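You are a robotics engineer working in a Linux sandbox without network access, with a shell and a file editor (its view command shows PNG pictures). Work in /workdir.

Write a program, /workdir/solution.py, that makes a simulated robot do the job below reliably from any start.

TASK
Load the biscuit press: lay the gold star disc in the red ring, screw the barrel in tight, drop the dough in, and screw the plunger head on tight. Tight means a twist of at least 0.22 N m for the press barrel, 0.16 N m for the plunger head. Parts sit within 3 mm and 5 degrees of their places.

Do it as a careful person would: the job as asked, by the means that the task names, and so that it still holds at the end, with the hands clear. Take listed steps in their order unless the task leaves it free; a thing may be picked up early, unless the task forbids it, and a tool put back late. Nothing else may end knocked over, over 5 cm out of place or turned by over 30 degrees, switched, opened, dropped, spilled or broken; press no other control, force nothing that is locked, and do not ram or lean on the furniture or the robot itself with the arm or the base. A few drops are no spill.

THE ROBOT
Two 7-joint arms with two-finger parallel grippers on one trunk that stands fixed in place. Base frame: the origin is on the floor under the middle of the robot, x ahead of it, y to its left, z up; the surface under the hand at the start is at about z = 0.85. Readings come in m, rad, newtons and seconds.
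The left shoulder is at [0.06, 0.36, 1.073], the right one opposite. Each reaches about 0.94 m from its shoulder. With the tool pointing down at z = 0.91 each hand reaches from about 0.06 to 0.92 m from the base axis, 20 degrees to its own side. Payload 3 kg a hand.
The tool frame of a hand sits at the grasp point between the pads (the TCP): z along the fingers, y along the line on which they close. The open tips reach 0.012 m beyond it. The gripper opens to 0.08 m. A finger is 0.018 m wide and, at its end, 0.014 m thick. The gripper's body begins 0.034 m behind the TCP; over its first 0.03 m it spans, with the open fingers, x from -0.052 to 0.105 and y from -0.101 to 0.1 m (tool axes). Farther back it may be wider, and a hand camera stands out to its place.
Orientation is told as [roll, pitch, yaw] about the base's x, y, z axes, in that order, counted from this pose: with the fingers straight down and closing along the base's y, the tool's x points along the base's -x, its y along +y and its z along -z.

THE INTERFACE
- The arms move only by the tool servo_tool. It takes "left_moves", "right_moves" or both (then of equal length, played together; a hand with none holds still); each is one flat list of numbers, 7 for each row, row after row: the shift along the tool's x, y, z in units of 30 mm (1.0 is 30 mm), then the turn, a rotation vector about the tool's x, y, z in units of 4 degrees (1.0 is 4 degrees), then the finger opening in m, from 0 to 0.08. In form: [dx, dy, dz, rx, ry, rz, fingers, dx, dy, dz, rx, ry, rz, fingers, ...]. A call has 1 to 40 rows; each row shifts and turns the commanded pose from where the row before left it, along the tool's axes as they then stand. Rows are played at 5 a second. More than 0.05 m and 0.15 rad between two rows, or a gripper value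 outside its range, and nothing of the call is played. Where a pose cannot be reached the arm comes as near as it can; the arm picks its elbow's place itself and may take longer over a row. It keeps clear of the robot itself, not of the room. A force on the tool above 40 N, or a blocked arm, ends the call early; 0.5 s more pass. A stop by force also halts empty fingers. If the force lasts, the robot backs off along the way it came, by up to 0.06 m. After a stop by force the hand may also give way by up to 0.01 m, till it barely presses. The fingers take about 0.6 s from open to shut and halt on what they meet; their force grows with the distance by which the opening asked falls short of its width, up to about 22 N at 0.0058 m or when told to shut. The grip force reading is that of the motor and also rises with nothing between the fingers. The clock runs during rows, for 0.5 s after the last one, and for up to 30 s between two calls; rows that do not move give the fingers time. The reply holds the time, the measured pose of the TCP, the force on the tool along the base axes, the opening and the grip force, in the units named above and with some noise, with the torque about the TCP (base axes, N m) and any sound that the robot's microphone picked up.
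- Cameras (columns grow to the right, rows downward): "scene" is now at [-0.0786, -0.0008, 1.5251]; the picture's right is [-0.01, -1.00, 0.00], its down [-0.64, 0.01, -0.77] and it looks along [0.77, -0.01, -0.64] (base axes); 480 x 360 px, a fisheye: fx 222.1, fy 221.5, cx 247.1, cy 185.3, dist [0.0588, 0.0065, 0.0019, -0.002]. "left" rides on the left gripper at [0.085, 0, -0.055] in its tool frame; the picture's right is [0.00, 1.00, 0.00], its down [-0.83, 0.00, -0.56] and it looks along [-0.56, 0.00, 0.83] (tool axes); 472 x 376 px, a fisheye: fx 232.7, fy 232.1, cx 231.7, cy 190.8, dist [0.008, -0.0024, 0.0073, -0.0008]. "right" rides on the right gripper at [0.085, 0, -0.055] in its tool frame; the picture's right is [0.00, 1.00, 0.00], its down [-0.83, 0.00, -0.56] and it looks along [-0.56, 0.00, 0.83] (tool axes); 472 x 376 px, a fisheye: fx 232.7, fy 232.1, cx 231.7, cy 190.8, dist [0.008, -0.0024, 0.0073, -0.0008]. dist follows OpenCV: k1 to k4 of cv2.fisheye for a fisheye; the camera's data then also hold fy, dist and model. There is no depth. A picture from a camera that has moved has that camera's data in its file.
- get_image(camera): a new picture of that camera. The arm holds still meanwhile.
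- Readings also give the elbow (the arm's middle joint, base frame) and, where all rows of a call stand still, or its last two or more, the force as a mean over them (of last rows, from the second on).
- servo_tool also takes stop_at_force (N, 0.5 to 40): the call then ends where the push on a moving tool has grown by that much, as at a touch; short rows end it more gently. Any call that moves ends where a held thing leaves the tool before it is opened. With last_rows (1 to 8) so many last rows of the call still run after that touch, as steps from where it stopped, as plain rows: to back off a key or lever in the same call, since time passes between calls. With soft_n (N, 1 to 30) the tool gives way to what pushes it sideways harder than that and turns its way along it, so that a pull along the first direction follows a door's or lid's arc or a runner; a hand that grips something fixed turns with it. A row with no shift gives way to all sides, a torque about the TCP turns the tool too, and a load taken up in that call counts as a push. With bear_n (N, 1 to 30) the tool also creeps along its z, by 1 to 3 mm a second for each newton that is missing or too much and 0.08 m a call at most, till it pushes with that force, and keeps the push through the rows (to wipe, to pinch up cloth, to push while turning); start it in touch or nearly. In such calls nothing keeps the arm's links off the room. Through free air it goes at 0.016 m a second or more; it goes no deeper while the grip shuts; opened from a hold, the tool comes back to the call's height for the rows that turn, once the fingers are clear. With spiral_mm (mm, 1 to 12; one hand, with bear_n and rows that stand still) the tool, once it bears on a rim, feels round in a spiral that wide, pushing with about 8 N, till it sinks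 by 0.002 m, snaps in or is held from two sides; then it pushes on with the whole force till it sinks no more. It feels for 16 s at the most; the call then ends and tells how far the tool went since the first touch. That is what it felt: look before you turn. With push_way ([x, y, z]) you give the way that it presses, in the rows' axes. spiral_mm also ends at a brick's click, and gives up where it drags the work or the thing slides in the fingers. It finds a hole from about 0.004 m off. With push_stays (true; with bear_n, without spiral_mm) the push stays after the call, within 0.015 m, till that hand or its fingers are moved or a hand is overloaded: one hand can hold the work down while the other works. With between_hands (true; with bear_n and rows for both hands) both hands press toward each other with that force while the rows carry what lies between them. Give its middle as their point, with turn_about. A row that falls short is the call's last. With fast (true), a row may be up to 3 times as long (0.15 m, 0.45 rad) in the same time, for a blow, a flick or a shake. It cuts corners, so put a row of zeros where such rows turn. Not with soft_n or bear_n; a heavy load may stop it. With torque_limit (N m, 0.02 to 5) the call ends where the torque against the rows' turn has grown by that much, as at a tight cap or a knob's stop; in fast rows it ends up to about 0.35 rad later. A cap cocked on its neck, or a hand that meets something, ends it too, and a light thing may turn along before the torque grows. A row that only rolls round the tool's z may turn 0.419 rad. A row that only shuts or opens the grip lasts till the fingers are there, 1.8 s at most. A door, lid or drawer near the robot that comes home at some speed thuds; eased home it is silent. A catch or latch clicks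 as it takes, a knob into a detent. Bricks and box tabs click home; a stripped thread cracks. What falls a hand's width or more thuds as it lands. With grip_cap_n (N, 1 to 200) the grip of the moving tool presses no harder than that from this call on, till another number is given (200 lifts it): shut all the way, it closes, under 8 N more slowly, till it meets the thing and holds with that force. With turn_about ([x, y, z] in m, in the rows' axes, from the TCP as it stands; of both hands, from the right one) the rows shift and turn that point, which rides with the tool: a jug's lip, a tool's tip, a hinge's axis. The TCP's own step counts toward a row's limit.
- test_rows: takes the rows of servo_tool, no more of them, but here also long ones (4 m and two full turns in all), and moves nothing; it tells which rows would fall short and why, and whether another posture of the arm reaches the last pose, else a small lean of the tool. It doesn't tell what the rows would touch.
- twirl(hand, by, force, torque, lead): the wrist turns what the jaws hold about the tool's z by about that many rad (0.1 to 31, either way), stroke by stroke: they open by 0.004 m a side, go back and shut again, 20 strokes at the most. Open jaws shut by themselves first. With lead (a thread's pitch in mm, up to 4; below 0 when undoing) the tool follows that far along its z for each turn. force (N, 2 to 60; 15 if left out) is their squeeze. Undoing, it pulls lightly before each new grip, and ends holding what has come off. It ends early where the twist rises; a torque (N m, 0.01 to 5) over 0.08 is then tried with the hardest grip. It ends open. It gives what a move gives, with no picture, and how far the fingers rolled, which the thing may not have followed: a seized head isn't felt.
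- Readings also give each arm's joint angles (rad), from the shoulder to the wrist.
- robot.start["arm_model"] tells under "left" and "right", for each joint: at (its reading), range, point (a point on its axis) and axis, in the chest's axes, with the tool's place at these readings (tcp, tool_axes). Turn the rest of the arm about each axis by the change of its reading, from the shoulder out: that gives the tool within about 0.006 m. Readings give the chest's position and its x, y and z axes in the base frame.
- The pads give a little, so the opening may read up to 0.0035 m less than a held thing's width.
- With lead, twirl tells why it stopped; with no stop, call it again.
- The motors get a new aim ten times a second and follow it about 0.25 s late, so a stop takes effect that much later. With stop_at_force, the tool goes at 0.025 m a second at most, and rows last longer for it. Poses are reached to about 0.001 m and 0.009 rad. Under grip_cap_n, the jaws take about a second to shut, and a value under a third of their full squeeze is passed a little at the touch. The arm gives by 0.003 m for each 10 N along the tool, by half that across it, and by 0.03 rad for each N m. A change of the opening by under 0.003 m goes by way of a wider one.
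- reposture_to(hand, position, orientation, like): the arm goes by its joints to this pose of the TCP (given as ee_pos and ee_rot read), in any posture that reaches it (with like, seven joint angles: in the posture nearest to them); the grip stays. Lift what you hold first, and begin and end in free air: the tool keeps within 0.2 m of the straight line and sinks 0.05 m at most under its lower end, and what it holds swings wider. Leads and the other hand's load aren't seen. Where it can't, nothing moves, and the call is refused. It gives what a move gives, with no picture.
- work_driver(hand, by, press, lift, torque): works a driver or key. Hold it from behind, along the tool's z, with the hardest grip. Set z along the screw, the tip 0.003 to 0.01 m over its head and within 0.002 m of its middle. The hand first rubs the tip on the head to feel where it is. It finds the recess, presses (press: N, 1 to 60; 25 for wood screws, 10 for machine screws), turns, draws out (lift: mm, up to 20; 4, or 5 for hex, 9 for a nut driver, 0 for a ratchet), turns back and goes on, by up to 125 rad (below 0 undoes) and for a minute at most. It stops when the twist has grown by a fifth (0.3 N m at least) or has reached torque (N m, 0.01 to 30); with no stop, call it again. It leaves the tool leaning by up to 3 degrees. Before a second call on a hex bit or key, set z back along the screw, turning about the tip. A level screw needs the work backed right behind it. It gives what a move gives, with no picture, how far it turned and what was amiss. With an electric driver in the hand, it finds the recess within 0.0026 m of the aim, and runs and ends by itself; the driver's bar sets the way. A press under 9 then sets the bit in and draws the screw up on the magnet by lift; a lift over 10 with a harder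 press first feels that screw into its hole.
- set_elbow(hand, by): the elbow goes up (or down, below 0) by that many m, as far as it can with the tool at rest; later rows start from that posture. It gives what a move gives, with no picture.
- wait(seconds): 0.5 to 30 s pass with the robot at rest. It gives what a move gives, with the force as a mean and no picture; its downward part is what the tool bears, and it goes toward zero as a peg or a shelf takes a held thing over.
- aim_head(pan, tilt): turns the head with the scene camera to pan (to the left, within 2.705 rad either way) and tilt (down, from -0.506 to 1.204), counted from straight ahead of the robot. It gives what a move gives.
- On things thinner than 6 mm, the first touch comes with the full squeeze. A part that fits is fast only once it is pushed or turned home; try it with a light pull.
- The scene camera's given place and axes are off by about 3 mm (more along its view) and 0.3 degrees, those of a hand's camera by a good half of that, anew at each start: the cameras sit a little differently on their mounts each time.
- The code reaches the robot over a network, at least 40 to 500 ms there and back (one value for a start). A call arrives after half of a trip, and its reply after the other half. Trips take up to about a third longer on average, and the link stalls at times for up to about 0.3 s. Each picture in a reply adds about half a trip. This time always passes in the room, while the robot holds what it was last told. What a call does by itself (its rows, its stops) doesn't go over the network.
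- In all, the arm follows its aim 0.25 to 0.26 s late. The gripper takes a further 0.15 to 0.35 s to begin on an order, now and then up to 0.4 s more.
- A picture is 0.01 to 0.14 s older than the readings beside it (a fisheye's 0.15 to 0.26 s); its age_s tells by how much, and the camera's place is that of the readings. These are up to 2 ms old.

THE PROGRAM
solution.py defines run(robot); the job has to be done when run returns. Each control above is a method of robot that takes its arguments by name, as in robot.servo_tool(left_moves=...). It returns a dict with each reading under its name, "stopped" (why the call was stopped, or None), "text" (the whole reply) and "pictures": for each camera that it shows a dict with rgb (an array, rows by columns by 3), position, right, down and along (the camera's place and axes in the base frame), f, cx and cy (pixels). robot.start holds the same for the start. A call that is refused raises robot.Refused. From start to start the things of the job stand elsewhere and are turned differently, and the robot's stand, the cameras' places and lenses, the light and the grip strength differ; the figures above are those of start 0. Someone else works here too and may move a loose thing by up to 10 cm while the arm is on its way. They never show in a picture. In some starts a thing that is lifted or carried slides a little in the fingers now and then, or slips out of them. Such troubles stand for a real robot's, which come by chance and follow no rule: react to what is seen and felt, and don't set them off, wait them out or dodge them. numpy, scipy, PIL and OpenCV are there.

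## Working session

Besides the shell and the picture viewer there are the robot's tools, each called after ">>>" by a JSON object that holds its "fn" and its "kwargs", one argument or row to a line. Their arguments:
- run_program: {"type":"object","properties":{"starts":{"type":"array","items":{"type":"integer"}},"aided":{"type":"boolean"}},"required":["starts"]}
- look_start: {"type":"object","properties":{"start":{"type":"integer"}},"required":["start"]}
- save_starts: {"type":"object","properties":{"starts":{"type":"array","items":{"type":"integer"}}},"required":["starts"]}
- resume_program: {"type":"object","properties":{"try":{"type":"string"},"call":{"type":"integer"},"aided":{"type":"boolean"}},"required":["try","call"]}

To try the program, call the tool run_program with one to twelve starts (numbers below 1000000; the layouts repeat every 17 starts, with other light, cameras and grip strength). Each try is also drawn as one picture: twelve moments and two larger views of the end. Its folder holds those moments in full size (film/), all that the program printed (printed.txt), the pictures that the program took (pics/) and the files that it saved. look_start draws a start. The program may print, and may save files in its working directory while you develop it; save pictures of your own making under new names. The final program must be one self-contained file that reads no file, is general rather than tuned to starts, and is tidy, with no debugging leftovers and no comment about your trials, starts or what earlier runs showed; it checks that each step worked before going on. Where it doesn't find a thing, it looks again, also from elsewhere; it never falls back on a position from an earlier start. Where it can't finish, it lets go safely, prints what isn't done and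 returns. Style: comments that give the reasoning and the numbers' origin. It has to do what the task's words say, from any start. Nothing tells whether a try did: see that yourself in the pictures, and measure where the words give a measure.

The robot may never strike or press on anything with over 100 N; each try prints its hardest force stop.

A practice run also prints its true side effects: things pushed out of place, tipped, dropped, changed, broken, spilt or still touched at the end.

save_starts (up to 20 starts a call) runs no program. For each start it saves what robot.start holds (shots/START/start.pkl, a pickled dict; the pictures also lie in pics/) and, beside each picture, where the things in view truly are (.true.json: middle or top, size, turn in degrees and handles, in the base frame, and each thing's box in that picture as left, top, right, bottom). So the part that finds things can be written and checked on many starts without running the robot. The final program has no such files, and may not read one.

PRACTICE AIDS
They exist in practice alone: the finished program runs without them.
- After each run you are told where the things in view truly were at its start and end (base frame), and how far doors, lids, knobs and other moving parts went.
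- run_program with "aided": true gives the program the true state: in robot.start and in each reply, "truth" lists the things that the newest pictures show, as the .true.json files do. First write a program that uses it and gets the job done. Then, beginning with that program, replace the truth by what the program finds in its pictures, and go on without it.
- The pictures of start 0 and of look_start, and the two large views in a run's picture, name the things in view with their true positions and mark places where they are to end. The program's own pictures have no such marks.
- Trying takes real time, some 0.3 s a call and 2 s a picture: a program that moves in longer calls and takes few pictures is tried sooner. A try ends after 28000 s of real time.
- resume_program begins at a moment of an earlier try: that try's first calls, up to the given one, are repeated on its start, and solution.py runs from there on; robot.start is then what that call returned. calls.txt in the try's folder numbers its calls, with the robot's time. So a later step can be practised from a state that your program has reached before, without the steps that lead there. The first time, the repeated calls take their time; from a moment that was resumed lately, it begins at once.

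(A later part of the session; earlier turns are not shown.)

```bash
cd /workdir && cat src/b_vision.py
```

```text
# ---------------------------------------------------------------------------------------------
# Pictures

class View:
    """A picture from a hand camera, with what is needed to find points of the room in it."""

    def __init__(self, picture, tool, opening, mount):
        """tool: the hand's frame; mount: the camera's true frame within its given one."""
        axes = np.column_stack([unit(np.array(picture[key])) for key in ("right", "down", "along")])
        self.given = frame(picture["position"], axes)
        self.camera = self.given @ mount
        self.focal = np.array([picture["f"], picture["fy"]])
        self.centre = np.array([picture["cx"], picture["cy"]])
        self.dist = picture["dist"]
        self.tool = tool
        # Each finger, a little stouter than it is: the pad, and the link out to the body.
        self.fingers = []
        for side in (-1, 1):
            pad, knuckle = side * (opening / 2 + 0.008), side * (opening / 2 + 0.022)
            self.fingers += tubes_at([Tube((0, pad, TIP), (0, pad, -0.012), 0.012, 0, None),
                                      Tube((0, pad, -0.005), (0, knuckle, -0.04), 0.013, 0, None)],
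                                     tool)
        # The gripper's grey body fills the bottom of every picture and so gives the colour
        # cast; the picture's median gives the exposure.
        rgb = cv2.GaussianBlur(picture["rgb"].astype(np.float32), (0, 0), 0.8)
        rows, columns = rgb.shape[:2]
        body = np.median(rgb[-12:-2, columns // 3:-columns // 3].reshape(-1, 3), axis=0) + 1
        rgb *= body[1] / body
        rgb /= np.median(rgb[:2 * rows // 3, columns // 5:-columns // 5, 1]) + 1
        red, green, blue = cv2.split(rgb)
        self.rgb = rgb
        self.channels = {GREY: (red + green + blue) / 3, RED: red - green, YELLOW: green - blue}
        self.hue = np.log((rgb[..., :2] + 0.045) / (rgb[..., 1:] + 0.045))

    @property
    def eye(self):
        return self.camera[:3, 3]

    def project(self, points):
        """Pixels of points of the room, by OpenCV's fisheye model."""
        local = (points - self.eye) @ self.camera[:3, :3]
        off_axis = np.hypot(local[..., 0], local[..., 1]) + 1e-12
        angle = np.arctan2(off_axis, local[..., 2])
        bent = angle * np.polyval([*self.dist[::-1], 1.0], angle ** 2)
        return self.centre + self.focal * local[..., :2] * (bent / off_axis)[..., None]

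    def shows(self, points, pixels):
        """Which points lie in the lens's image circle (1.02 rad) and clear of the hand's body."""
        rows, columns = self.rgb.shape[:2]
        inside = ((pixels > 4) & (pixels < [columns - 5, rows - 5])).all(axis=-1)
        inside &= np.linalg.norm((pixels - self.centre) / self.focal, axis=-1) < 1.02
        rays = (points - self.eye) @ self.tool[:3, :3]
        return inside & (rays[..., 2] > -0.40 * rays[..., 0])

    def likeness(self, colour):
        """A picture of how like a colour of COLOURS each pixel is, from 0 to 1."""
        middle, spread = COLOURS[colour]
        return np.exp(-0.5 * (((self.hue - middle) / spread) ** 4).sum(axis=-1)).astype(np.float32)


# log(red / green) and log(green / blue) of the parts, and how far these may stray: as far as the
# nearest other colours allow (the wooden stand, the orange disc, the olive floor).
COLOURS = {"red": ((0.85, 0.03), (0.45, 0.17)),
           "gold": ((0.24, 0.88), (0.14, 0.27)),
           "tan": ((0.125, 0.38), (0.06, 0.11)),
           "wood": ((0.40, 0.45), (0.22, 0.17))}


def sample(image, pixels):
    pixels = pixels.astype(np.float32)
    return cv2.remap(image, pixels[..., 0], pixels[..., 1], cv2.INTER_LINEAR,
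                     borderMode=cv2.BORDER_REPLICATE)


def hidden(points, eye, tubes, margin):
    """Which points lie behind the wall of one of the tubes, thickened by the margin."""
    behind = np.zeros(points.shape[:-1], bool)
    for tube in tubes:
        length = np.linalg.norm(tube.end - tube.start)
        axis = (tube.end - tube.start) / length
        offset, ray = points - tube.start, eye - points
        height, climb = offset @ axis, ray @ axis + 1e-12
        # The stretch of the ray between the tube's two ends, and its distances from the axis.
        first, last = np.clip(np.sort([(-margin - height) / climb,
                                       (length + margin - height) / climb], axis=0), 0, 1)
        offset, ray = offset - height[..., None] * axis, ray - climb[..., None] * axis
        nearest = np.clip(-(offset * ray).sum(-1) / ((ray * ray).sum(-1) + 1e-12), first, last)
        out = [np.linalg.norm(offset + t[..., None] * ray, axis=-1) for t in (nearest, first, last)]
        behind |= ((last > first) & (out[0] < tube.radius + margin)
                   & (np.maximum(out[1], out[2]) > tube.bore - margin))
    return behind


# ---------------------------------------------------------------------------------------------
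# Fitting parts to edges

Outline = namedtuple("Outline", "points tangents outwards channel")


def outlines(tube, eye):
    """The edges that a tube shows to an eye: its silhouette and, on the steel one, its bore."""
    length = np.linalg.norm(tube.end - tube.start)
    axis = (tube.end - tube.start) / length
    height = (eye - tube.start) @ axis
    aside = eye - tube.start - height * axis
    toward = unit(aside + 1e-9)
    across = np.cross(axis, toward)
    grazing = np.arccos(min(1.0, tube.radius / (np.linalg.norm(aside) + 1e-9)))
    angles = np.linspace(-np.pi, np.pi, int(2 * np.pi * tube.radius / 0.003), endpoint=False)
    radial = np.outer(np.cos(angles), toward) + np.outer(np.sin(angles), across)
    around = np.cross(axis, radial)
    pieces, found = [], []
    for middle, face_seen in ((tube.start, height < 0), (tube.end, height > length)):
        # An end's circle is silhouette where just one of its face and the wall is seen.
        edge = (np.abs(angles) < grazing) != face_seen
        pieces.append((middle + tube.radius * radial[edge], around[edge], radial[edge]))
        if face_seen and tube.channel == GREY and tube.bore:
            found.append(Outline(middle + tube.bore * radial, around, radial, GREY))
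    steps = np.arange(0.003, length - 0.002, 0.004)
    for angle in (-grazing, grazing) if grazing > 0 else ():
        out = np.cos(angle) * toward + np.sin(angle) * across
        line = tube.start + tube.radius * out + np.outer(steps, axis)
        pieces.append((line, np.tile(axis, (len(steps), 1)), np.tile(out, (len(steps), 1))))
    silhouette = [np.vstack(column) for column in zip(*pieces)]
    # Steel takes the colour of what it mirrors, so any change counts at its silhouette.
    return found + [Outline(*silhouette, None if tube.channel == GREY else tube.channel)]


def seek_edges(view, outline, reach):
    """Searches across an outline for the picture's edges, as far as reach (m) or 2 pixels.

    Gives for each point the edge's offset (pixels), its strength (1 is a clear edge), and the
    gradient of that offset for a shift of the point in the room.
    """
    points = outline.points
    pixels = view.project(points)
    slopes = np.stack([view.project(points + 1e-4 * e) - pixels for e in np.eye(3)], -1) / 1e-4
    along = np.einsum("nij,nj->ni", slopes, outline.tangents)
    normals = unit(along[:, ::-1] * [1, -1])
    gradients = np.einsum("ni,nij->nj", normals, slopes)
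    sign = np.where((gradients * outline.outwards).sum(-1) < 0, -1.0, 1.0)[:, None]
    normals, gradients = normals * sign, gradients * sign
    span = np.maximum(2.0, reach * np.linalg.norm(gradients, axis=1))[:, None]
    steps = 0.5 * np.arange(-int(2 * span.max()) - 3, int(2 * span.max()) + 4)
    spots = pixels[:, None] + steps[None, :, None] * normals[:, None]
    if outline.channel is None:
        line = sample(view.rgb, spots)
        rise = np.linalg.norm(line[:, 4:] - line[:, :-4], axis=-1) / np.sqrt(3)
    else:
        # Outwards a part's colour falls, while the barrel's dark bore gives way to its rim.
        line = sample(view.channels[outline.channel], spots)
        rise = (line[:, 4:] - line[:, :-4]) * (1 if outline.channel == GREY else -1)
    steps = steps[2:-2]
    peaks = (rise[:, 1:-1] >= rise[:, :-2]) & (rise[:, 1:-1] >= rise[:, 2:])
    nearness = np.clip(1.2 - (steps[1:-1] / span) ** 2, 0, 1)
    merit = peaks * np.sqrt(np.maximum(rise[:, 1:-1], 0)) * nearness
    best, rows = merit.argmax(axis=1) + 1, np.arange(len(points))
    before, top, after = (rise[rows, best + k] for k in (-1, 0, 1))
    offsets = steps[best] + 0.25 * (after - before) / np.maximum(2 * top - before - after, 1e-6)
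    strengths = np.where(merit.max(axis=1) > 0, top / 0.10, 0)
    return np.clip(offsets, -span[:, 0] - 1, span[:, 0] + 1), strengths, gradients


def measure(view, tubes, screens, reach):
    """Seeks every edge of the tubes that the view shows, with the screens standing in the way.

    Gives the points, their offsets, clearness (0 to 1), weights and gradients, and the share of
    the edges that is in sight.
    """
    columns, total = [(np.zeros((0, 3)), *np.zeros((3, 0)), np.zeros((0, 3)))], 0
    for tube in (tube for tube in tubes if tube.channel is not None):
        others = [other for other in tubes + screens + view.fingers if other is not tube]
        for outline in outlines(tube, view.eye):
            total += len(outline.points)
            seen = view.shows(outline.points, view.project(outline.points))
            seen &= ~hidden(outline.points, view.eye, others, 0.0007)
            if seen.any():
                outline = Outline(*(column[seen] for column in outline[:3]), outline.channel)
                offsets, strengths, gradients = seek_edges(view, outline, reach)
                weights = np.full(len(offsets), 0.25 if outline.channel is None else 1.0)
                columns.append((outline.points, offsets, np.clip(strengths, 0, 1) ** 2, weights,
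                                gradients))
    columns = [np.concatenate(column) for column in zip(*columns)]
    return *columns, len(columns[0]) / total


Fit = namedtuple("Fit", "shift support in_sight mount")


def fit(views, tubes, screens, about, spread, reach=0.008, mount_spread=np.zeros(6)):
    """Shifts and turns tubes as one body till their edges lie on those in the pictures.

    spread is how far they may be off, in m and rad along and about the axes of the frame about.
    With a mount_spread the camera's seat on the hand is solved for too. The support is the
    share of the edges in sight that the pictures confirm.
    """
    scale = np.r_[spread, mount_spread]
    cameras = [view.camera for view in views]
    solution = np.zeros(12)

    def motion(six):
        return frame(six[:3], turn(six[3:]))

    def levers(points, gradients, origin):
        torque = np.cross(points - origin[:3, 3], gradients)
        return np.hstack([gradients @ origin[:3, :3], torque @ origin[:3, :3]])

    for width in (reach, reach, reach / 2, 0.002, 0.001):
        moved = about @ motion(solution[:6])
        shift = moved @ np.linalg.inv(about)
        rows, in_sight = [], 0.0
        for view, camera in zip(views, cameras):
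            view.camera = camera @ motion(solution[6:])
            points, offsets, clear, weights, gradients, share = measure(
                view, tubes_at(tubes, shift), screens, width)
            jacobian = np.hstack([levers(points, gradients, moved),
                                  -levers(points, gradients, view.camera)])
            rows.append((jacobian, offsets, clear, weights, np.linalg.norm(gradients, axis=1)))
            in_sight = max(in_sight, share)
            view.camera = camera
        jacobian, offsets, clear, weights, pixels_per_m = map(np.concatenate, zip(*rows))
        # Reweighted least squares, in units of the spreads. Edges are good to about a pixel.
        wanted, jacobian = offsets + jacobian @ solution, jacobian * scale
        misses, tolerance = offsets, np.maximum(0.8, 0.4 * width * pixels_per_m)
        for _ in range(5):
            trust = clear * weights / (1 + (misses / tolerance) ** 2)
            scaled = np.linalg.solve((jacobian.T * trust) @ jacobian + np.eye(12),
                                     (jacobian.T * trust) @ wanted)
            misses = wanted - jacobian @ scaled
        solution = scaled * scale
    confirmed = clear * (np.abs(misses) < np.maximum(1.0, 0.001 * pixels_per_m))
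    return Fit(about @ motion(solution[:6]) @ np.linalg.inv(about),
               confirmed @ weights / (weights.sum() + 1e-9), in_sight, motion(solution[6:]))


# ---------------------------------------------------------------------------------------------
# Searching the table

CELL = 0.002
GRID = np.stack(np.meshgrid(np.arange(0.34, 1.0, CELL), np.arange(-0.56, 0.56, CELL),
                            indexing="ij"), axis=-1)

# Level slices through a standing part: height, inner and outer radius, and weight. The part's
# colour must fill those of positive weight and be missing from the others.
SLICES = {
    "ring": ("red", [(0.026, 0.028, 0.033, 0.6), (0.008, 0.025, 0.032, 0.4),
                     (0.027, 0.037, 0.043, -0.5)]),
    "head": ("red", [(0.018, 0.010, 0.030, 0.5), (0.099, 0.0, 0.006, 0.5),
                     (0.018, 0.037, 0.043, -0.3)]),
    "dough": ("tan", [(0.066, 0.0, 0.018, 0.6), (0.015, 0.0, 0.018, 0.4),
                      (0.070, 0.025, 0.031, -0.8)]),
    "disc": ("gold", [(0.003, 0.014, 0.025, 1.0), (0.003, 0.030, 0.036, -0.8)]),
}


def overhead(view, image, z):
    """An image laid out on GRID at the height z, and which cells of it the view shows."""
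    points = np.dstack([GRID, np.full(GRID.shape[:2], z)])
    pixels = view.project(points)
    return sample(image, pixels), view.shows(points, pixels)


def mean_over(layer, shape, half=0.07):
    """For each cell, a layer's mean over a shape round it, given as a test of offsets x, y."""
    steps = CELL * np.arange(-round(half / CELL), round(half / CELL) + 1)
    kernel = shape(*np.meshgrid(steps, steps, indexing="ij")).astype(np.float32)
    return cv2.filter2D(layer.astype(np.float32), -1, kernel / kernel.sum())


def standing_score(view, name, foot):
    """For each cell, how much the view looks as if the part stood there (about 1 at best)."""
    if name == "barrel":
        # Grey on grey: only its rim stands out, lighter than the bore all the way round.
        layer, shown = overhead(view, view.channels[GREY], foot + HEIGHT[name])
        score = 0.0
        for angle in np.linspace(0, 2 * np.pi, 24, endpoint=False):
            way = np.array([np.cos(angle), np.sin(angle)]) / CELL
            bore, rim, beyond = (np.roll(layer, np.round(-radius * way).astype(int), (0, 1))
                                 for radius in (0.0215, 0.0265, 0.032))
            score += (np.clip((rim - bore) / 0.12, -1, 1)
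                      + 0.5 * np.clip((rim - beyond) / 0.12, -0.3, 1)) / 36
        return score * (mean_over(shown, lambda x, y: np.hypot(x, y) < 0.032) > 0.99)
    colour, slices = SLICES[name]
    likeness, score = view.likeness(colour), 0.0
    for height, inner, outer, weight in slices:
        layer, shown = overhead(view, likeness, foot + height)
        score += weight * mean_over(np.where(shown, layer, weight < 0),
                                    lambda x, y: (inner <= np.hypot(x, y)) & (np.hypot(x, y) <= outer))
    return score


def peaks(score, count):
    """The places of the highest peaks of a score on GRID."""
    cells = np.argwhere(score == ndimage.maximum_filter(score, size=15))
    return [GRID[i, j] for i, j in sorted(cells, key=lambda cell: -score[tuple(cell)])[:count]]


def bar_heading(views, colour, middle, lengths, widths):
    """The heading along which a bar of a colour runs through a point."""
    headings = np.radians(np.arange(0, 180, 3))
    along, across = (v.ravel() for v in np.meshgrid(np.r_[lengths, -lengths], widths))
    offsets = np.column_stack([along, across, 0 * along])
    points = np.stack([transform(standing(middle, middle[2], yaw), offsets) for yaw in headings])
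    votes = sum(sample(view.likeness(colour), view.project(points)).mean(axis=1) for view in views)
    return headings[ndimage.gaussian_filter1d(votes, 1.5, mode="wrap").argmax()]


def free_table(views, tubes):
    """For each cell, the distance to the table's edge or to anything on it but the tubes.

    Bare steel is smooth and colourless. Its gleams lie elsewhere in each view, so a cell counts
    as taken only where half of the views that show it agree.
    """
    taken = shown_by = 0
    table = np.dstack([GRID, np.full(GRID.shape[:2], TABLE_Z)])[::2, ::2]
    for view in views:
        grey = np.log(view.channels[GREY] + 0.3)
        edges = np.hypot(cv2.Sobel(grey, -1, 1, 0), cv2.Sobel(grey, -1, 0, 1)) / 8 > 0.022
        busy, shown = overhead(view, (edges | (view.hue[..., 1] > 0.12)).astype(np.float32), TABLE_Z)
        covered = hidden(table, view.eye, tubes + view.fingers, 0.008)
        shown &= ~covered.repeat(2, 0).repeat(2, 1)[:shown.shape[0], :shown.shape[1]]
        taken += shown & ndimage.binary_dilation(shown & (busy > 0.5), iterations=2)
        shown_by += shown
    free = 2 * taken < shown_by
    for tube in tubes:
        free |= np.linalg.norm(GRID - tube.start[:2], axis=-1) < tube.radius + 0.014
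    # Specks under a centimetre across are grain, stains or the parts' own shadows.
    blobs, _ = ndimage.label(~free)
    free |= np.bincount(blobs.ravel())[blobs] < 60
    return CELL * ndimage.distance_transform_edt(np.pad(free, 1))[1:-1, 1:-1]
```

```bash
cd /workdir && cat dev/aided_quick.py; echo ------------; cat dev/aided_stats.py
```

```text
import json
np.set_printoptions(suppress=True, precision=4)
NAMES = {'ring':'press foot ring','disc':'star disc','barrel':'press barrel','dough':'chilled dough log','head':'plunger head'}
class Arms:
    def __init__(s, robot):
        s.robot = robot; s.state = dict(robot.start); s.truth={}; s.log=[]
        s.aim = {h: np.r_[s.state[h+'_ee_pos'], s.state[h+'_ee_rot']] for h in HANDS}
        s.jaws = {h: 0.08 for h in HANDS}
        s.note(robot.start)
    def note(s, rep):
        s.state.update(rep)
        for t in rep.get('truth', []): s.truth[t['name']] = t
        skip = ('stops so far','time_s','left_','right_','chest','head pan','left joints','right joints','truth')
        for l in rep['text'].split('\n'):
            if not l.startswith(skip) and 'as much as was asked' not in l and 'age_s' not in l: print('      |', s.state['time_s'], l[:250])
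        return rep
    def pose(s, h):
        p = np.r_[s.state[h+'_ee_pos'], s.state[h+'_ee_rot']]
        p[5] = s.aim[h][5] + wrap(p[5]-s.aim[h][5]); return p
    def move(s, h, *poses, jaws=None, step=0.04, swing=0.13, rest=0, **kw):
        if jaws is not None: s.jaws[h] = jaws
        chain = [s.aim[h]]
        for g in poses:
            d = g - chain[-1]; a = chain[-1]
            n = int(max(1, np.ceil(np.linalg.norm(d[:3])/step), np.ceil(np.linalg.norm(d[3:])/swing)))
            chain += [a + d*(i+1)/n for i in range(n)]
        chain += [chain[-1]]*rest
        for i in range(0, len(chain)-1, 40):
            part = chain[i:i+41]; rows=[]
            for a, b in zip(part, part[1:]):
                A = tool_axes(a)
                rows += list(A.T@(b-a)[:3]/0.03) + list(Rotation.from_matrix(A.T@tool_axes(b)).as_rotvec()/np.radians(4)) + [s.jaws[h]]
            rep = s.note(s.robot.servo_tool(**{h+'_moves': [float(v) for v in rows]}, **kw))
            s.aim[h] = part[-1]
            if rep['stopped']:
                s.aim[h] = s.pose(h); return rep['stopped']
            if 'bear_n' in kw:
                s.aim[h] = part[-1].copy(); s.aim[h][2] = s.pose(h)[2] - 0.00066*s.state[h+'_ft_force'][2]
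    def place(s, h, pose):
        s.move(h, pose, step=0.02, rest=1)
        for _ in range(3):
            e = pose - s.pose(h)
            if np.linalg.norm(e[:2]) < 0.0005 and abs(e[2])<0.001: break
            s.aim[h] = s.aim[h] - e; s.move(h, s.aim[h]+e, rest=1)
    def grip(s, h, w, **kw):
        s.move(h, jaws=w, rest=1, **kw); return s.state[h+'_gripper_width']
    def look(s, h):
        rep = s.note(s.robot.get_image(camera=h)); s.log.append({'cam':h,'t':s.state['time_s'],'truth':rep['truth'],'w':s.state.get(h+'_gripper_width'),'pose':list(s.pose(h)) if h!='scene' else None})
    def T(s, n): return s.truth[NAMES[n]]
SH = {'left': np.array([0.06,0.36]), 'right': np.array([0.06,-0.36])}
def az(h, xy): d = np.array(xy[:2])-SH[h]; return np.arctan2(d[1], d[0])
def dist(h, xy): return np.linalg.norm(np.array(xy[:2])-SH[h])
def q7(h, xy, yaw): return (yaw-az(h,xy))*(1 if h=='left' else -1)
def run(robot):
    A = Arms(robot)
    try: job(A)
    except GiveUp as e: print('GAVE UP', e)
    finally: json.dump(A.log, open('looks.json','w'))
def job(A):
    park = {'left': make_pose([0.45,0.38],1.17,0), 'right': make_pose([0.45,-0.38],1.17,0)}
    for h in HANDS:
        sg = 1 if h=='left' else -1
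        for y in (0.02,0.22) if h=='right' else (0.22,):
            A.move(h, make_pose([0.56,sg*y],1.15,0), rest=2); A.look(h)
        A.move(h, park[h])
    def obstacles(skip):
        return [(np.array(A.T(n)['centre'][:2]), RADIUS[n], A.T(n)['foot_top_z'][1]) for n in NAMES if n not in skip]
    def clear(xy, z, yaw, skip):
        pts = [(x,y,0.034) for x in (-.03,.03) for y in np.linspace(-.104,.104,9)]+[(x,0,0.044) for x in (-.055,.06,.09,.115)]+[(0,y,-0.012) for y in (-.056,.056)]
        P = np.array(pts); c,s_=np.cos(yaw),np.sin(yaw); Q = np.c_[-c*P[:,0]-s_*P[:,1], -s_*P[:,0]+c*P[:,1]]+xy
        return min([0.025]+[np.min(np.maximum(np.linalg.norm(Q-o,axis=1)-r, (z+P[:,2]-t)*2)) for o,r,t in obstacles(skip)])
    def inhand(h, n, tag):
        t = A.T(n); p = A.pose(h); d = tool_axes(p).T@(np.array(t['centre'])-p[:3])
        print('  INHAND', n, tag, np.round(d*1000), 'tilt', t['tilt'], 'w', A.state[h+'_gripper_width'], 'at', t['centre'], 't', A.state['time_s'])
        if np.linalg.norm(d[:2])>0.02 or A.state[h+'_gripper_width']<0.005:
            A.note(A.robot.wait(seconds=3)); A.look(h); A.look('scene'); raise GiveUp('lost %s %s'%(n,A.T(n)))
    def pick(n, depth, yaws=None):
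        h = min(HANDS, key=lambda h: dist(h, A.T(n)['centre']))
        o = 'left' if h=='right' else 'right'
        if np.linalg.norm(A.aim[o]-park[o])>0.01: A.move(o, raised(A.aim[o],1.05), park[o])
        for k in range(4):
            t = A.T(n); xy = np.array(t['centre'][:2]); z = t['foot_top_z'][1]-depth
            far = dist(h,xy)>0.77
            ys = np.radians(np.arange(-270,271,15)) if yaws is None else np.radians(t['yaw']+np.arange(-720,720,180))
            if far and yaws is None: ys=[az(h,xy)]
            ys = [y for y in ys if -3.2<q7(h,xy,y)<1.7]
            yaw = max(ys, key=lambda y: clear(xy,z,y,[n])-0.001*abs(y-az(h,xy)))
            g = make_pose(xy,z,yaw,pitch=-0.35*far*np.cos(yaw-az(h,xy)))
            if np.linalg.norm(A.aim[h][:2]-xy)>0.01: A.move(h, raised(A.aim[h],max(1.03,A.aim[h][2])))
            moved=False
            for zz in (1.03, t['foot_top_z'][1]+0.04, z):
                A.move(h, raised(g,zz), step=0.04 if zz>z else 0.015, rest=2, jaws=0.08); A.look(h)
                if np.linalg.norm(np.array(A.T(n)['centre'][:2])-xy)>0.003:
                    print('  MOVED', n, 'at hand z', zz, xy, A.T(n)['centre']); moved=True; A.move(h, raised(g,1.03)); break
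            if not moved: break
        w = A.grip(h, 0.0); A.look(h); inhand(h,n,'gripped'); return h
    def carry(h, n, to, foot, yaw=None):
        p = A.aim[h]; lift = p[2]-A.T(n)['foot_top_z'][0]
        for k in range(3):
            xy = np.array(A.T(to)['centre'][:2]) if isinstance(to,str) else to
            p = A.aim[h]; tops=[0.865]
            for o,r,t in obstacles([n]):
                u=np.clip((o-p[:2])@(xy-p[:2])/max(1e-9,(xy-p[:2])@(xy-p[:2])),0,1); d=np.linalg.norm(p[:2]+u*(xy-p[:2])-o)
                if d<r+0.07: tops.append(t)
                elif d<r+0.12: tops.append(t-lift-0.034)
            z = max(tops)+0.02+lift
            y = yaw if yaw is not None else max([y for y in np.radians(np.arange(-270,271,15)) if -3.2<q7(h,xy,y)<1.7], key=lambda y: clear(xy,foot+lift,y,[n,to] if isinstance(to,str) else [n])-0.001*abs(y-p[5]))
            st=A.move(h, raised(p,z), step=0.025, rest=2); A.look(h); inhand(h,n,'lifted %.3f'%(z-lift))
            g = make_pose(xy,z,y,p[3],p[4])
            st=A.move(h, g, step=0.025, swing=0.1, rest=2); A.look(h); inhand(h,n,'carried')
            if not isinstance(to,str) or np.linalg.norm(np.array(A.T(to)['centre'][:2])-xy)<0.003: break
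            print('  MOVED target', to)
        A.move(h, raised(g,foot+lift+0.012), step=0.02, rest=2); A.look(h); inhand(h,n,'hover')
        e = xy-np.array(A.T(n)['centre'][:2]); g = A.aim[h].copy(); g[:2]+=e
        A.move(h, g, rest=1); A.look(h)
        st=A.move(h, raised(g,foot+lift-0.012), step=0.003, stop_at_force=3); A.look(h); inhand(h,n,'touch')
    def release(h, w=0.08):
        A.grip(h,w); A.look(h); A.move(h, raised(A.aim[h],A.aim[h][2]+0.05), rest=2, jaws=0.08); A.look(h)
        A.move(h, raised(A.aim[h],max(1.03,A.aim[h][2]+0.03)), rest=2); A.look(h)
    r = np.array(A.T('ring')['centre'][:2])
    if max(dist(h,r) for h in HANDS)>0.725:
        dish=np.array(A.truth['dough dish']['centre'][:2])
        obs=[(o,rr+0.03*(t>0.9)) for o,rr,t in obstacles(['ring'])]+[(dish,0.044)]+[(np.array(A.truth[k]['centre'][:2]),0.04) for k in ('ribbon disc','flower disc')]
        c=[np.array([x,y]) for x in np.arange(dish[0]-0.04,0.7,0.01) for y in np.arange(-0.2,0.2,0.01)]
        c=[p for p in c if max(dist(h,p) for h in HANDS)<0.735]
        spot=max(c,key=lambda p:min(0.075,min(np.linalg.norm(p-o)-rr for o,rr in obs))-0.02*max(dist(h,p) for h in HANDS))
        print('spot',spot,min(np.linalg.norm(spot-o)-rr for o,rr in obs))
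        h=pick('ring',-0.002); carry(h,'ring',spot,0.85); release(h)
    h=pick('disc',-0.0015,yaws=1); carry(h,'disc','ring',0.8845); release(h,0.066); print('disc',A.T('disc'))
    def screw(h,n,press,final):
        xy=A.pose(h)[:2]; stroke=np.radians(270 if n=='barrel' else 180)
        y0=az(h,xy)+(np.radians(95) if h=='left' else np.radians(185)) - (0 if n=='barrel' else 0.7)
        done=0
        while True:
            last = done>np.radians(1070)
            st=A.move(h, A.aim[h]-[0,0,0,0,0,stroke if not last else 0.02], swing=0.14, bear_n=press); done+=stroke
            if last:
                T=[]
                for k in range(8):
                    A.move(h, A.aim[h]-[0,0,0,0,0,0.3], swing=0.1, bear_n=final); T.append(A.state[h+'_wrist_torque'][2])
                print('  TIGHT',n,T,A.state[h+'_ft_force'],'grip',A.state[h+'_finger_force'])
            A.look(h); t=A.T(n); print('  stroke',A.pose(h)[:3],t['foot_top_z'],t['tilt'],'ring',A.T('ring')['yaw'],A.state[h+'_joint angles'][6])
            if st or t['tilt']>3: raise GiveUp('screw')
            A.move(h, raised(A.aim[h],A.pose(h)[2])); A.grip(h,0.08)
            if last: return
            c=np.array(t['centre'][:2]); g=make_pose(c,t['foot_top_z'][1]-(0.028 if n=='barrel' else 0.006),A.aim[h][5]+stroke)
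            A.move(h,g,rest=1); A.look(h); A.grip(h,0.0)
    def start_yaw(h,n):
        xy=A.T('ring')['centre']; return az(h,xy)+(np.radians(95) if h=='left' else np.radians(185)) - (0 if n=='barrel' else 0.7)
    h=pick('barrel',0.022); carry(h,'barrel','ring',0.874,start_yaw(h,'barrel')); screw(h,'barrel',12,27); release(h)
    h=pick('dough',0.003); carry(h,'dough','barrel',0.92); release(h,0.06); print('dough',A.T('dough'))
    h=pick('head',0.006,yaws=1); carry(h,'head','barrel',0.972,start_yaw(h,'head')); screw(h,'head',10,22); release(h)
    A.move(h,raised(A.aim[h],1.15),park[h],rest=2); A.look(h); A.look('scene')
------------
import json
np.set_printoptions(suppress=True, precision=4)
NAMES = {'ring':'press foot ring','disc':'star disc','barrel':'press barrel','dough':'chilled dough log','head':'plunger head'}
class Arms:
    def __init__(s, robot):
        s.robot = robot; s.state = dict(robot.start); s.truth={}; s.log=[]
        s.aim = {h: np.r_[s.state[h+'_ee_pos'], s.state[h+'_ee_rot']] for h in HANDS}
        s.jaws = {h: 0.08 for h in HANDS}
        s.note(robot.start)
    def note(s, rep):
        s.state.update(rep)
        for t in rep.get('truth', []): s.truth[t['name']] = t
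        skip = ('stops so far','time_s','left_','right_','chest','head pan','left joints','right joints','truth')
        for l in rep['text'].split('\n'):
            if not l.startswith(skip) and 'as much as was asked' not in l and 'age_s' not in l and 'taken' not in l: print('      |', s.state['time_s'], l[:250])
        return rep
    def pose(s, h):
        p = np.r_[s.state[h+'_ee_pos'], s.state[h+'_ee_rot']]
        p[5] = s.aim[h][5] + wrap(p[5]-s.aim[h][5]); return p
    def move(s, h, *poses, jaws=None, step=0.04, swing=0.13, rest=0, **kw):
        if jaws is not None: s.jaws[h] = jaws
        chain = [s.aim[h]]
        for g in poses:
            d = g - chain[-1]; a = chain[-1]
            n = int(max(1, np.ceil(np.linalg.norm(d[:3])/step), np.ceil(np.linalg.norm(d[3:])/swing)))
            chain += [a + d*(i+1)/n for i in range(n)]
        chain += [chain[-1]]*rest
        for i in range(0, len(chain)-1, 40):
            part = chain[i:i+41]; rows=[]
            for a, b in zip(part, part[1:]):
                A = tool_axes(a)
                rows += list(A.T@(b-a)[:3]/0.03) + list(Rotation.from_matrix(A.T@tool_axes(b)).as_rotvec()/np.radians(4)) + [s.jaws[h]]
            rep = s.note(s.robot.servo_tool(**{h+'_moves': [float(v) for v in rows]}, **kw))
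            s.aim[h] = part[-1]
            if rep['stopped']:
                s.aim[h] = s.pose(h); return rep['stopped']
            if 'bear_n' in kw:
                s.aim[h] = part[-1].copy(); s.aim[h][2] = s.pose(h)[2] - 0.00066*s.state[h+'_ft_force'][2]
    def place(s, h, pose):
        s.move(h, pose, step=0.02, rest=1)
        for _ in range(3):
            e = pose - s.pose(h)
            if np.linalg.norm(e[:2]) < 0.0005 and abs(e[2])<0.001: break
            s.aim[h] = s.aim[h] - e; s.move(h, s.aim[h]+e, rest=1)
    def grip(s, h, w, **kw):
        s.move(h, jaws=w, rest=1, **kw); return s.state[h+'_gripper_width']
    def look(s, h, tag=''):
        rep = s.note(s.robot.get_image(camera=h)); s.log.append({'cam':h,'tag':tag,'t':s.state['time_s'],'truth':rep['truth'],'w':s.state.get(h+'_gripper_width'),'pose':list(s.pose(h)) if h!='scene' else None})
    def T(s, n): return s.truth[NAMES[n]]
SH = {'left': np.array([0.06,0.36]), 'right': np.array([0.06,-0.36])}
def az(h, xy): d = np.array(xy[:2])-SH[h]; return np.arctan2(d[1], d[0])
def dist(h, xy): return np.linalg.norm(np.array(xy[:2])-SH[h])
def q7(h, xy, yaw): return (yaw-az(h,xy))*(1 if h=='left' else -1)
def run(robot):
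    A = Arms(robot)
    try: job(A)
    except GiveUp as e: print('GAVE UP', e)
    finally: json.dump(A.log, open('looks.json','w'))

class Lost(Exception): pass
def job(A):
    park = {'left': make_pose([0.45,0.40],1.17,0), 'right': make_pose([0.45,-0.40],1.17,0)}
    A.move('right', park['right'])
    for h in HANDS:
        sg = 1 if h=='left' else -1
        for y in (0.09,0.27):
            A.move(h, make_pose([0.58,sg*y],1.15,0), rest=2); A.look(h,'survey')
        A.move(h, park[h])
    def obstacles(skip):
        return [(np.array(A.T(n)['centre'][:2]), RADIUS[n], A.T(n)['foot_top_z'][1]) for n in NAMES if n not in skip]
    def clear(xy, z, yaw, skip):
        pts = [(x,y,0.034) for x in (-.03,.03) for y in np.linspace(-.104,.104,9)]+[(x,0,0.044) for x in (-.055,.06,.09,.115)]+[(0,y,-0.012) for y in (-.056,.056)]
        P = np.array(pts); c,s_=np.cos(yaw),np.sin(yaw); Q = np.c_[-c*P[:,0]-s_*P[:,1], -s_*P[:,0]+c*P[:,1]]+xy
        ob = obstacles(skip)+[(np.array(A.truth['dough dish']['centre'][:2]),0.044,0.864)]
        return min([0.025]+[np.min(np.maximum(np.linalg.norm(Q-o,axis=1)-r, (z+P[:,2]-t)*2)) for o,r,t in ob])
    def inhand(h, n, tag):
        A.look(h,tag+' '+n)
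        t = A.T(n); p = A.pose(h); d = tool_axes(p).T@(np.array(t['centre'])-p[:3])
        if tag=='gripped': A.d0=d; A.tilt0=t['tilt']; A.t0=A.state['time_s']; A.p0=p
        if np.linalg.norm(d-A.d0)>0.0025 or abs(t['tilt']-A.tilt0)>1.5 or np.linalg.norm(d[:2])>0.003:
            print('  INHAND', n, tag, np.round(d*1000), 'was', np.round(A.d0*1000), 'tilt', t['tilt'], 'w', A.state[h+'_gripper_width'], 't', round(A.state['time_s']-A.t0,1))
        if np.linalg.norm(d[:2])>0.03 or A.state[h+'_gripper_width']<0.005:
            A.note(A.robot.wait(seconds=2)); A.move(h, raised(A.aim[h],1.12), rest=2, jaws=0.08); A.look(h,'lost '+n); A.look('scene','lost')
            t=A.T(n); print('  LOST', n, tag, 'from',A.p0[:3],'hand',p[:3],'now',t['centre'],'tilt',t['tilt'])
            if t['tilt']>5 or abs(t['foot_top_z'][0]-0.85)>0.003: raise GiveUp('lying')
            raise Lost
    def use(h):
        o = 'left' if h=='right' else 'right'
        if np.linalg.norm(A.aim[o]-park[o])>0.01: A.move(o, raised(A.aim[o],max(A.aim[o][2],1.05)), park[o])
    def pick(n, depth, yaws=None):
        h = min(HANDS, key=lambda h: dist(h, A.T(n)['centre'])); use(h)
        for k in range(4):
            t = A.T(n); xy = np.array(t['centre'][:2]); z = t['foot_top_z'][1]-depth
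            if n=='disc' and z<0.87: z=0.8625
            far = dist(h,xy)>0.77
            ys = np.radians(np.arange(-270,271,15)) if yaws is None else np.radians(t['yaw']+np.arange(-720,720,180))
            if far and yaws is None: ys=[az(h,xy)]
            ys = [y for y in ys if -3.2<q7(h,xy,y)<1.7]
            yaw = max(ys, key=lambda y: clear(xy,z,y,[n])-0.001*abs(y-az(h,xy)))
            if clear(xy,z,yaw,[n])<0.01 or far: print('  pick',n,'clear',clear(xy,z,yaw,[n]),'dist',dist(h,xy))
            g = make_pose(xy,z,yaw,pitch=-0.35*far*np.cos(yaw-az(h,xy)),roll=0.35*far*np.sin(yaw-az(h,xy)))
            if far:
                R=turn(0.35*np.array([np.sin(az(h,xy)),-np.cos(az(h,xy)),0]))@Rotation.from_euler('z',yaw).as_matrix(); e=Rotation.from_matrix(R).as_euler('xyz'); g[3:]=e[0],e[1],yaw+wrap(e[2]-yaw)
            if np.linalg.norm(A.aim[h][:2]-xy)>0.01: A.move(h, raised(A.aim[h],max(1.03,A.aim[h][2])))
            moved=False
            for zz in (1.03, t['foot_top_z'][1]+0.03, z):
                A.move(h, raised(g,zz), step=0.04 if zz>z else 0.015, rest=2, jaws=0.08); A.look(h,'approach '+n)
                if np.linalg.norm(np.array(A.T(n)['centre'][:2])-xy)>0.003:
                    print('  MOVED', n, 'at hand z', zz, xy, A.T(n)['centre'], A.T(n)['yaw']-t['yaw']); moved=True; A.move(h, raised(g,1.03)); break
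            if not moved: break
        w = A.grip(h, 0.0); inhand(h,n,'gripped'); return h
    def carry(h, n, to, foot, yaw=None):
        p = A.aim[h]; lift = p[2]-A.T(n)['foot_top_z'][0]
        for k in range(3):
            xy = np.array(A.T(to)['centre'][:2]) if isinstance(to,str) else to
            p = A.aim[h]; tops=[0.875]
            for o,r,t in obstacles([n]):
                u=np.clip((o-p[:2])@(xy-p[:2])/max(1e-9,(xy-p[:2])@(xy-p[:2])),0,1); d=np.linalg.norm(p[:2]+u*(xy-p[:2])-o)
                if d<r+0.07: tops.append(t)
                elif d<r+0.12: tops.append(t-lift-0.034)
            z = max(tops)+0.02+lift
            y = yaw if yaw is not None else max([y for y in np.radians(np.arange(-270,271,15)) if -3.2<q7(h,xy,y)<1.7], key=lambda y: clear(xy,foot+lift,y,[n,to] if isinstance(to,str) else [n])-0.001*abs(y-p[5]))
            st=A.move(h, raised(p,z), step=0.025, rest=2); inhand(h,n,'lifted')
            R=Rotation.from_euler('z',y-p[5])*Rotation.from_euler('xyz',p[3:]); e=R.as_euler('xyz')
            g = make_pose(xy,z,y+wrap(e[2]-y),e[0],e[1])
            st=A.move(h, g, step=0.025, swing=0.1, rest=2); inhand(h,n,'carried')
            if not isinstance(to,str) or np.linalg.norm(np.array(A.T(to)['centre'][:2])-xy)<0.003: break
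            print('  MOVED target', to)
        e = xy-np.array(A.T(n)['centre'][:2]); g = A.aim[h].copy(); g[:2]+=e
        A.move(h, raised(g,foot+lift+0.012), step=0.02, rest=2); inhand(h,n,'hover')
        e = xy-np.array(A.T(n)['centre'][:2]); g = A.aim[h].copy(); g[:2]+=e
        A.move(h, g, rest=1)
        st=A.move(h, raised(g,foot+lift-0.012), step=0.003, stop_at_force=3); inhand(h,n,'touch')
    def release(h, n, w=0.08):
        A.grip(h,w); A.move(h, raised(A.aim[h],A.aim[h][2]+0.05), rest=2, jaws=0.08); A.look(h,'released '+n)
        A.move(h, raised(A.aim[h],max(1.03,A.aim[h][2]+0.03)), rest=2); A.look(h,'above '+n)
        t=A.T(n); print(' ',n,'off',np.round((np.array(t['centre'])-A.T('ring')['centre'])[:2]*1000),t['foot_top_z'],t['tilt'],'t',A.state['time_s'],'grip',A.gf)
    def do(n,depth,yaws,to,foot,w=0.08):
        for k in range(3):
            try:
                h=pick(n,depth,yaws); A.gf=A.state[h+'_finger_force']; carry(h,n,to,foot); release(h,n,w); return
            except Lost: pass
        raise GiveUp('thrice')
    r = np.array(A.T('ring')['centre'][:2])
    if max(dist(h,r) for h in HANDS)>0.725:
        dish=np.array(A.truth['dough dish']['centre'][:2])
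        obs=[(o,rr+0.03*(t>0.9)) for o,rr,t in obstacles(['ring'])]+[(dish,0.044)]+[(np.array(A.truth[k]['centre'][:2]),0.04) for k in ('ribbon disc','flower disc')]
        c=[np.array([x,y]) for x in np.arange(dish[0]-0.02,0.7,0.01) for y in np.arange(-0.2,0.2,0.01)]
        c=[p for p in c if max(dist(h,p) for h in HANDS)<0.745]
        spot=max(c,key=lambda p:min(0.075,min(np.linalg.norm(p-o)-rr for o,rr in obs))-0.02*max(dist(h,p) for h in HANDS))
        print('spot',spot,min(np.linalg.norm(spot-o)-rr for o,rr in obs))
        do('ring',-0.002,None,spot,0.85)
    for h in ('right','left'):
        use(h); xy=np.array(A.T('ring')['centre'][:2]); a=az(h,xy)
        A.move(h, raised(A.aim[h],max(1.03,A.aim[h][2])))
        for dy,z in ((1.5,1.02),(-0.6,1.02),(-2.7,1.02)):
            A.move(h, make_pose(xy,z,a+dy*(1 if h=='left' else -1)), rest=2); A.look(h,'calib')
    do('disc',-0.0015,1,'ring',0.8845,0.066)
    do('barrel',0.022,None,'ring',0.874)
    do('dough',0.010,None,'barrel',0.935,0.06)
    do('head',0.006,1,'barrel',0.981)
```

```bash
cd /workdir && cat dev/vis.py dev/t_detect.py dev/t_fit.py dev/data.py dev/kin.py dev/mont.py; ls runs; ls runs/018_* | head -30
```

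```text
import sys; sys.path.insert(0,'/workdir/dev')
exec(open('/workdir/src/a_base.py').read()+open('/workdir/src/b_vision.py').read())
from data import *
np.set_printoptions(suppress=True,precision=2,linewidth=200)
def view(l,mount=np.eye(4)): return View(load(l['file']),tool_frame(np.array(l['pose'])),l['w'],mount)
def tplace(l,n):
    t=l['T'][n]; return standing(t['centre'][:2],(t['foot_top_z'][0]+t['foot_top_z'][1]-HEIGHT[n])/2,np.radians(t['yaw']))
def overlay(v,tubes,screens,reach=0.003,size=400,pad=12):
    P,o,w,_,g,_=measure(v,tubes,screens,reach); uv=v.project(P)
    if not len(P): return np.zeros((size,size,3),np.uint8)
    c=(uv.max(0)+uv.min(0))/2; h=(uv.max(0)-uv.min(0)).max()/2+pad; s=size/(2*h)
    M=np.array([[s,0,size/2-s*c[0]],[0,s,size/2-s*c[1]]])
    im=cv2.warpAffine((np.clip(v.rgb/2.2,0,1)**0.7*255).astype(np.uint8),M,(size,size),flags=cv2.INTER_CUBIC)
    e=v.project(P+g/(g*g).sum(1)[:,None]*o[:,None])
    for a,b,ww in zip(uv,e,w):
        cv2.circle(im,tuple(int(x) for x in M@np.r_[a,1]),1,(0,255,0),-1)
        if ww>0.1: cv2.circle(im,tuple(int(x) for x in M@np.r_[b,1]),1,(0,120,255),-1)
    return im
def sheet(ims,c,path='/tmp/m.png'):
    ims=list(ims)+[ims[0]*0]*(-len(ims)%c)
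    Image.fromarray(np.vstack([np.hstack(ims[i:i+c]) for i in range(0,len(ims),c)])).save(path)
from vis import *
import time
ims=[]
for r in RUNS:
    L=looks(r); V=[view(l) for l in L[:4]]; P={n:tplace(L[3],n) for n in NAMES}; out=[]; t0=time.time()
    for n in NAMES:
        foot=POST_TOP if n=='disc' else TABLE_Z
        S=sum(np.maximum(standing_score(v,n,foot),0) for v in V); pk=peaks(S,2); row=[]
        for xy in pk:
            yaw=bar_heading(V,'red',np.r_[xy,0.949],np.arange(0.008,0.028,0.004),[0]) if n=='head' else 0
            pl=standing(xy,foot,yaw)
            f=fit(V,tubes_at(SHAPES[n],pl),[],pl,[.005,.005,0,0,0,.2*(n=='head')]); q=f.shift@pl
            i,j=np.round((xy-GRID[0,0])/CELL).astype(int)
            row.append('%.1f/%.2f e%3.0f'%(S[i,j],f.support,1000*np.linalg.norm(q[:2,3]-P[n][:2,3])))
            if n=='head' and xy is pk[0]: row[-1]+=' y%.0f'%np.degrees(wrap(heading(q[:,0])-heading(P[n][:,0]),np.pi))
        if n=='disc': row[0]+=' y%.0f'%np.degrees(wrap(bar_heading(V,'wood',np.r_[pk[0],0.862],np.arange(0.03,0.1,0.005),np.arange(-0.028,0.03,0.008))-heading(P[n][:,0]),np.pi))
        out.append(n[:2]+' '+' '.join(row))
    print(r[-7:],' | '.join(out),'%.1fs'%(time.time()-t0))
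    D=free_table(V,[t for n in P for t in tubes_at(SHAPES[n],P[n]) if n!='disc'])
    im=(np.clip(np.median([overhead(v,v.rgb,TABLE_Z)[0] for v in V],0)/2,0,1)*255).astype(np.uint8)
    im[D==0,2]=255; im[D>0.05,1]=200; ims.append(im[::-1,::-1][30:,50:-50])
sheet(ims,4)
from vis import *
import pickle,sys
ref=pickle.load(open('mounts.pkl','rb')); rng=np.random.default_rng(0)
E={}
def scr(l,skip): return [t for k in l['T'] if k not in skip for t in tubes_at(SHAPES[k],tplace(l,k))]
for r in RUNS:
    L=looks(r); M={}
    for h in HANDS:
        ls=[l for l in L if l['tag']=='calib' and l['cam']==h]; pl=tplace(ls[0],'ring')
        f=fit([view(l) for l in ls],tubes_at(SHAPES['ring'],pl),scr(ls[0],['ring']),pl,[.01,.01,0,0,0,0],mount_spread=[.002,.002,.003,.003,.003,.003])
        M[h]=f.mount; d=np.linalg.inv(ref[r,h])@f.mount
        E.setdefault('mount',[]).append(np.r_[d[:3,3]*1000,np.degrees(Rotation.from_matrix(d[:3,:3]).as_rotvec()),f.support])
    for l in L:
        if l['cam']=='scene' or ' ' not in l['tag']: continue
        tag,n=l['tag'].split(); v=view(l,M[l['cam']]); tool=v.tool
        def go(key,names,about,spread,noise,reach=0.008):
            pl={k:tplace(l,k) for k in names}; d=frame(about[:3,:3]@(rng.normal(size=3)*noise))
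            f=fit([v],[t for k in names for t in tubes_at(SHAPES[k],d@pl[k])],scr(l,names+['disc']*('ring' in names)),d@about,spread,reach)
            q=f.shift@d@pl[names[-1]]; e=tool[:3,:3].T@(q[:3,3]-pl[names[-1]][:3,3])
            E.setdefault(key,[]).append(np.r_[e*1000,np.degrees(tilt(q)),f.support,f.in_sight])
        if l['T'][n]['tilt']>0: continue
        if tag=='approach':
            dz=l['pose'][2]-l['T'][n]['foot_top_z'][1]
            if np.linalg.norm(np.array(l['pose'][:2])-l['T'][n]['centre'][:2])>0.01: continue
            go('%s %s'%(n,'high' if dz>0.05 else 'near' if dz>0.02 else 'at'),[n],tplace(l,n),[.005,.005,0,0,0,.1*(n=='head')],np.array([.002,.002,0]))
        if tag in('carried','hover'):
            go('%s %s inhand'%(n,tag),[n],tool,[.004,.001,.005,.03,.05,.03*(n=='head')],np.array([.002,0,.003]))
            if n!='ring': go('%s %s target'%(n,tag),['ring'] if n in('disc','barrel') else ['ring','barrel'],tplace(l,'ring'),[.005,.005,0,0,0,0],np.array([.002,.002,0]))
        if tag in('released','above') and n!='dough':
            go('%s %s free'%(n,tag),[n],tplace(l,n),[.005,.005,.005,.05,.05,.1*(n=='head')],np.array([.001,.001,.002]))
for k,v in sorted(E.items()):
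    v=np.array(v); print('%-22s n=%2d mean'%(k,len(v)),v.mean(0),'sd',v.std(0),'max',abs(v[:,:4]).max(0),'min',v[:,4:].min(0))
import json, glob, os, numpy as np
from PIL import Image
NAMES = {'ring':'press foot ring','disc':'star disc','barrel':'press barrel','dough':'chilled dough log','head':'plunger head'}
def load(path):
    p=json.load(open(path.replace('.png','.json')))
    p['rgb']=np.array(Image.open(path).convert('RGB')); return p
def looks(run):
    L=json.load(open(run+'/looks.json')); F=[f for f in sorted(glob.glob(run+'/pics/*.png'),key=lambda f:int(os.path.basename(f).split('_')[0])) if not os.path.basename(f).startswith('000')]
    assert len(L)==len(F),(run,len(L),len(F))
    known={}
    for l,f in zip(L,F):
        l['file']=f; l['seen']={t['name']:t for t in l['truth']}; known={**known,**l['seen']}; l['all']=known
        l['T']={n:known[v] for n,v in NAMES.items() if v in known}
    return L
RUNS=sorted(glob.glob('/workdir/runs/01[78]_*'))
import numpy as np, pickle
from scipy.spatial.transform import Rotation as Rot
np.set_printoptions(suppress=True,precision=3)
from lib0 import DOWN,rz,ry,rx,yawR
class Arm:
    def __init__(s,start,h):
        m=start['arm_model'][h]; s.at=np.array(m['at']); s.rng=np.array(m['range']); c=np.array(start['chest position'])
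        s.pt=np.array(m['point'])+c; s.ax=np.array(m['axis']); s.ax/=np.linalg.norm(s.ax,axis=1)[:,None]; s.tcp=np.array(m['tcp'])+c; s.R=np.array(m['tool_axes']).T
    def fk(s,q):
        R=np.eye(3);t=np.zeros(3);P=[];A=[]
        for i in range(7):
            p=R@s.pt[i]+t;a=R@s.ax[i];P.append(p);A.append(a)
            D=Rot.from_rotvec(a*(q[i]-s.at[i])).as_matrix(); R=D@R; t=D@(t-p)+p
        return R@s.tcp+t,R@s.R,np.array(P),np.array(A)
    def ik(s,p,R,q,it=30):
        q=np.array(q,float)
        for _ in range(it):
            x,Q,P,A=s.fk(q); e=np.r_[p-x,0.3*Rot.from_matrix(R@Q.T).as_rotvec()]
            if np.linalg.norm(e)<1e-4: break
            J=np.vstack([np.cross(A,x-P).T,0.3*A.T]); q=np.clip(q+J.T@np.linalg.solve(J@J.T+1e-4*np.eye(6),e),s.rng[:,0],s.rng[:,1])
        return q,np.linalg.norm(e)
    def track(s,q,p1,R1,n=20):
        p0,R0,_,_=s.fk(q); rv=Rot.from_matrix(R0.T@R1).as_rotvec()
        for i in range(1,n+1): q,e=s.ik(p0+(p1-p0)*i/n,R0@Rot.from_rotvec(rv*i/n).as_matrix(),q)
        return q,e
if __name__=='__main__':
    st=pickle.load(open('../shots/0/start.pkl','rb'))
    a=Arm(st,'left')
    for W in ([0.62,0.07,0.95],[0.55,0,0.95]):
      for az in (-45,-70,-90,-110):
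        for up in (1,0):
            R=rz(np.radians(az))@(ry(-np.radians(80))@rz(np.pi*up)@DOWN)
            q,e=a.track(a.at,np.array(W),R); x,Q,P,A=a.fk(q)
            print(W,az,'x',Q[:,0],'q',q,round(e,4),'wrist',P[5],'elb',P[3])
import sys
from PIL import Image, ImageDraw
import argparse
ap=argparse.ArgumentParser(); ap.add_argument('files',nargs='+'); ap.add_argument('-c',type=int,default=3); ap.add_argument('-s',type=float,default=1); ap.add_argument('-b',type=int,nargs=4); ap.add_argument('-o',default='/tmp/m.png')
a=ap.parse_args()
ims=[Image.open(f).convert('RGB') for f in a.files]
if a.b: ims=[i.crop(a.b) for i in ims]
ims=[i.resize((int(i.width*a.s),int(i.height*a.s)),Image.BICUBIC) for i in ims]
w=max(i.width for i in ims);h=max(i.height for i in ims)
W=Image.new('RGB',(w*min(a.c,len(ims)),h*((len(ims)+a.c-1)//a.c)))
for k,i in enumerate(ims):
    ImageDraw.Draw(i).text((3,3),a.files[k].split('/')[-1],fill=(255,255,0))
    W.paste(i,(w*(k%a.c),h*(k//a.c)))
W.save(a.o)
002_start0
003_start0
004_start0
005_start0
006_start0
007_start0
008_start0
009_start0
010_start0
011_start0
012_start0
013_start0
014_start0
015_start0
016_start1
016_start2
017_start3
017_start4
017_start5
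017_start6
017_start7
017_start8
018_start10
018_start11
018_start12
018_start13
018_start14
018_start15
018_start16
018_start19
018_start2
018_start9
runs/018_start10:
calls.txt
film
film.png
looks.json
pics
printed.txt
solution.py

runs/018_start11:
calls.txt
film
film.png
looks.json
pics
printed.txt
solution.py

runs/018_start12:
calls.txt
film
film.png
looks.json
pics
printed.txt
solution.py

runs/018_start13:
calls.txt
film
```

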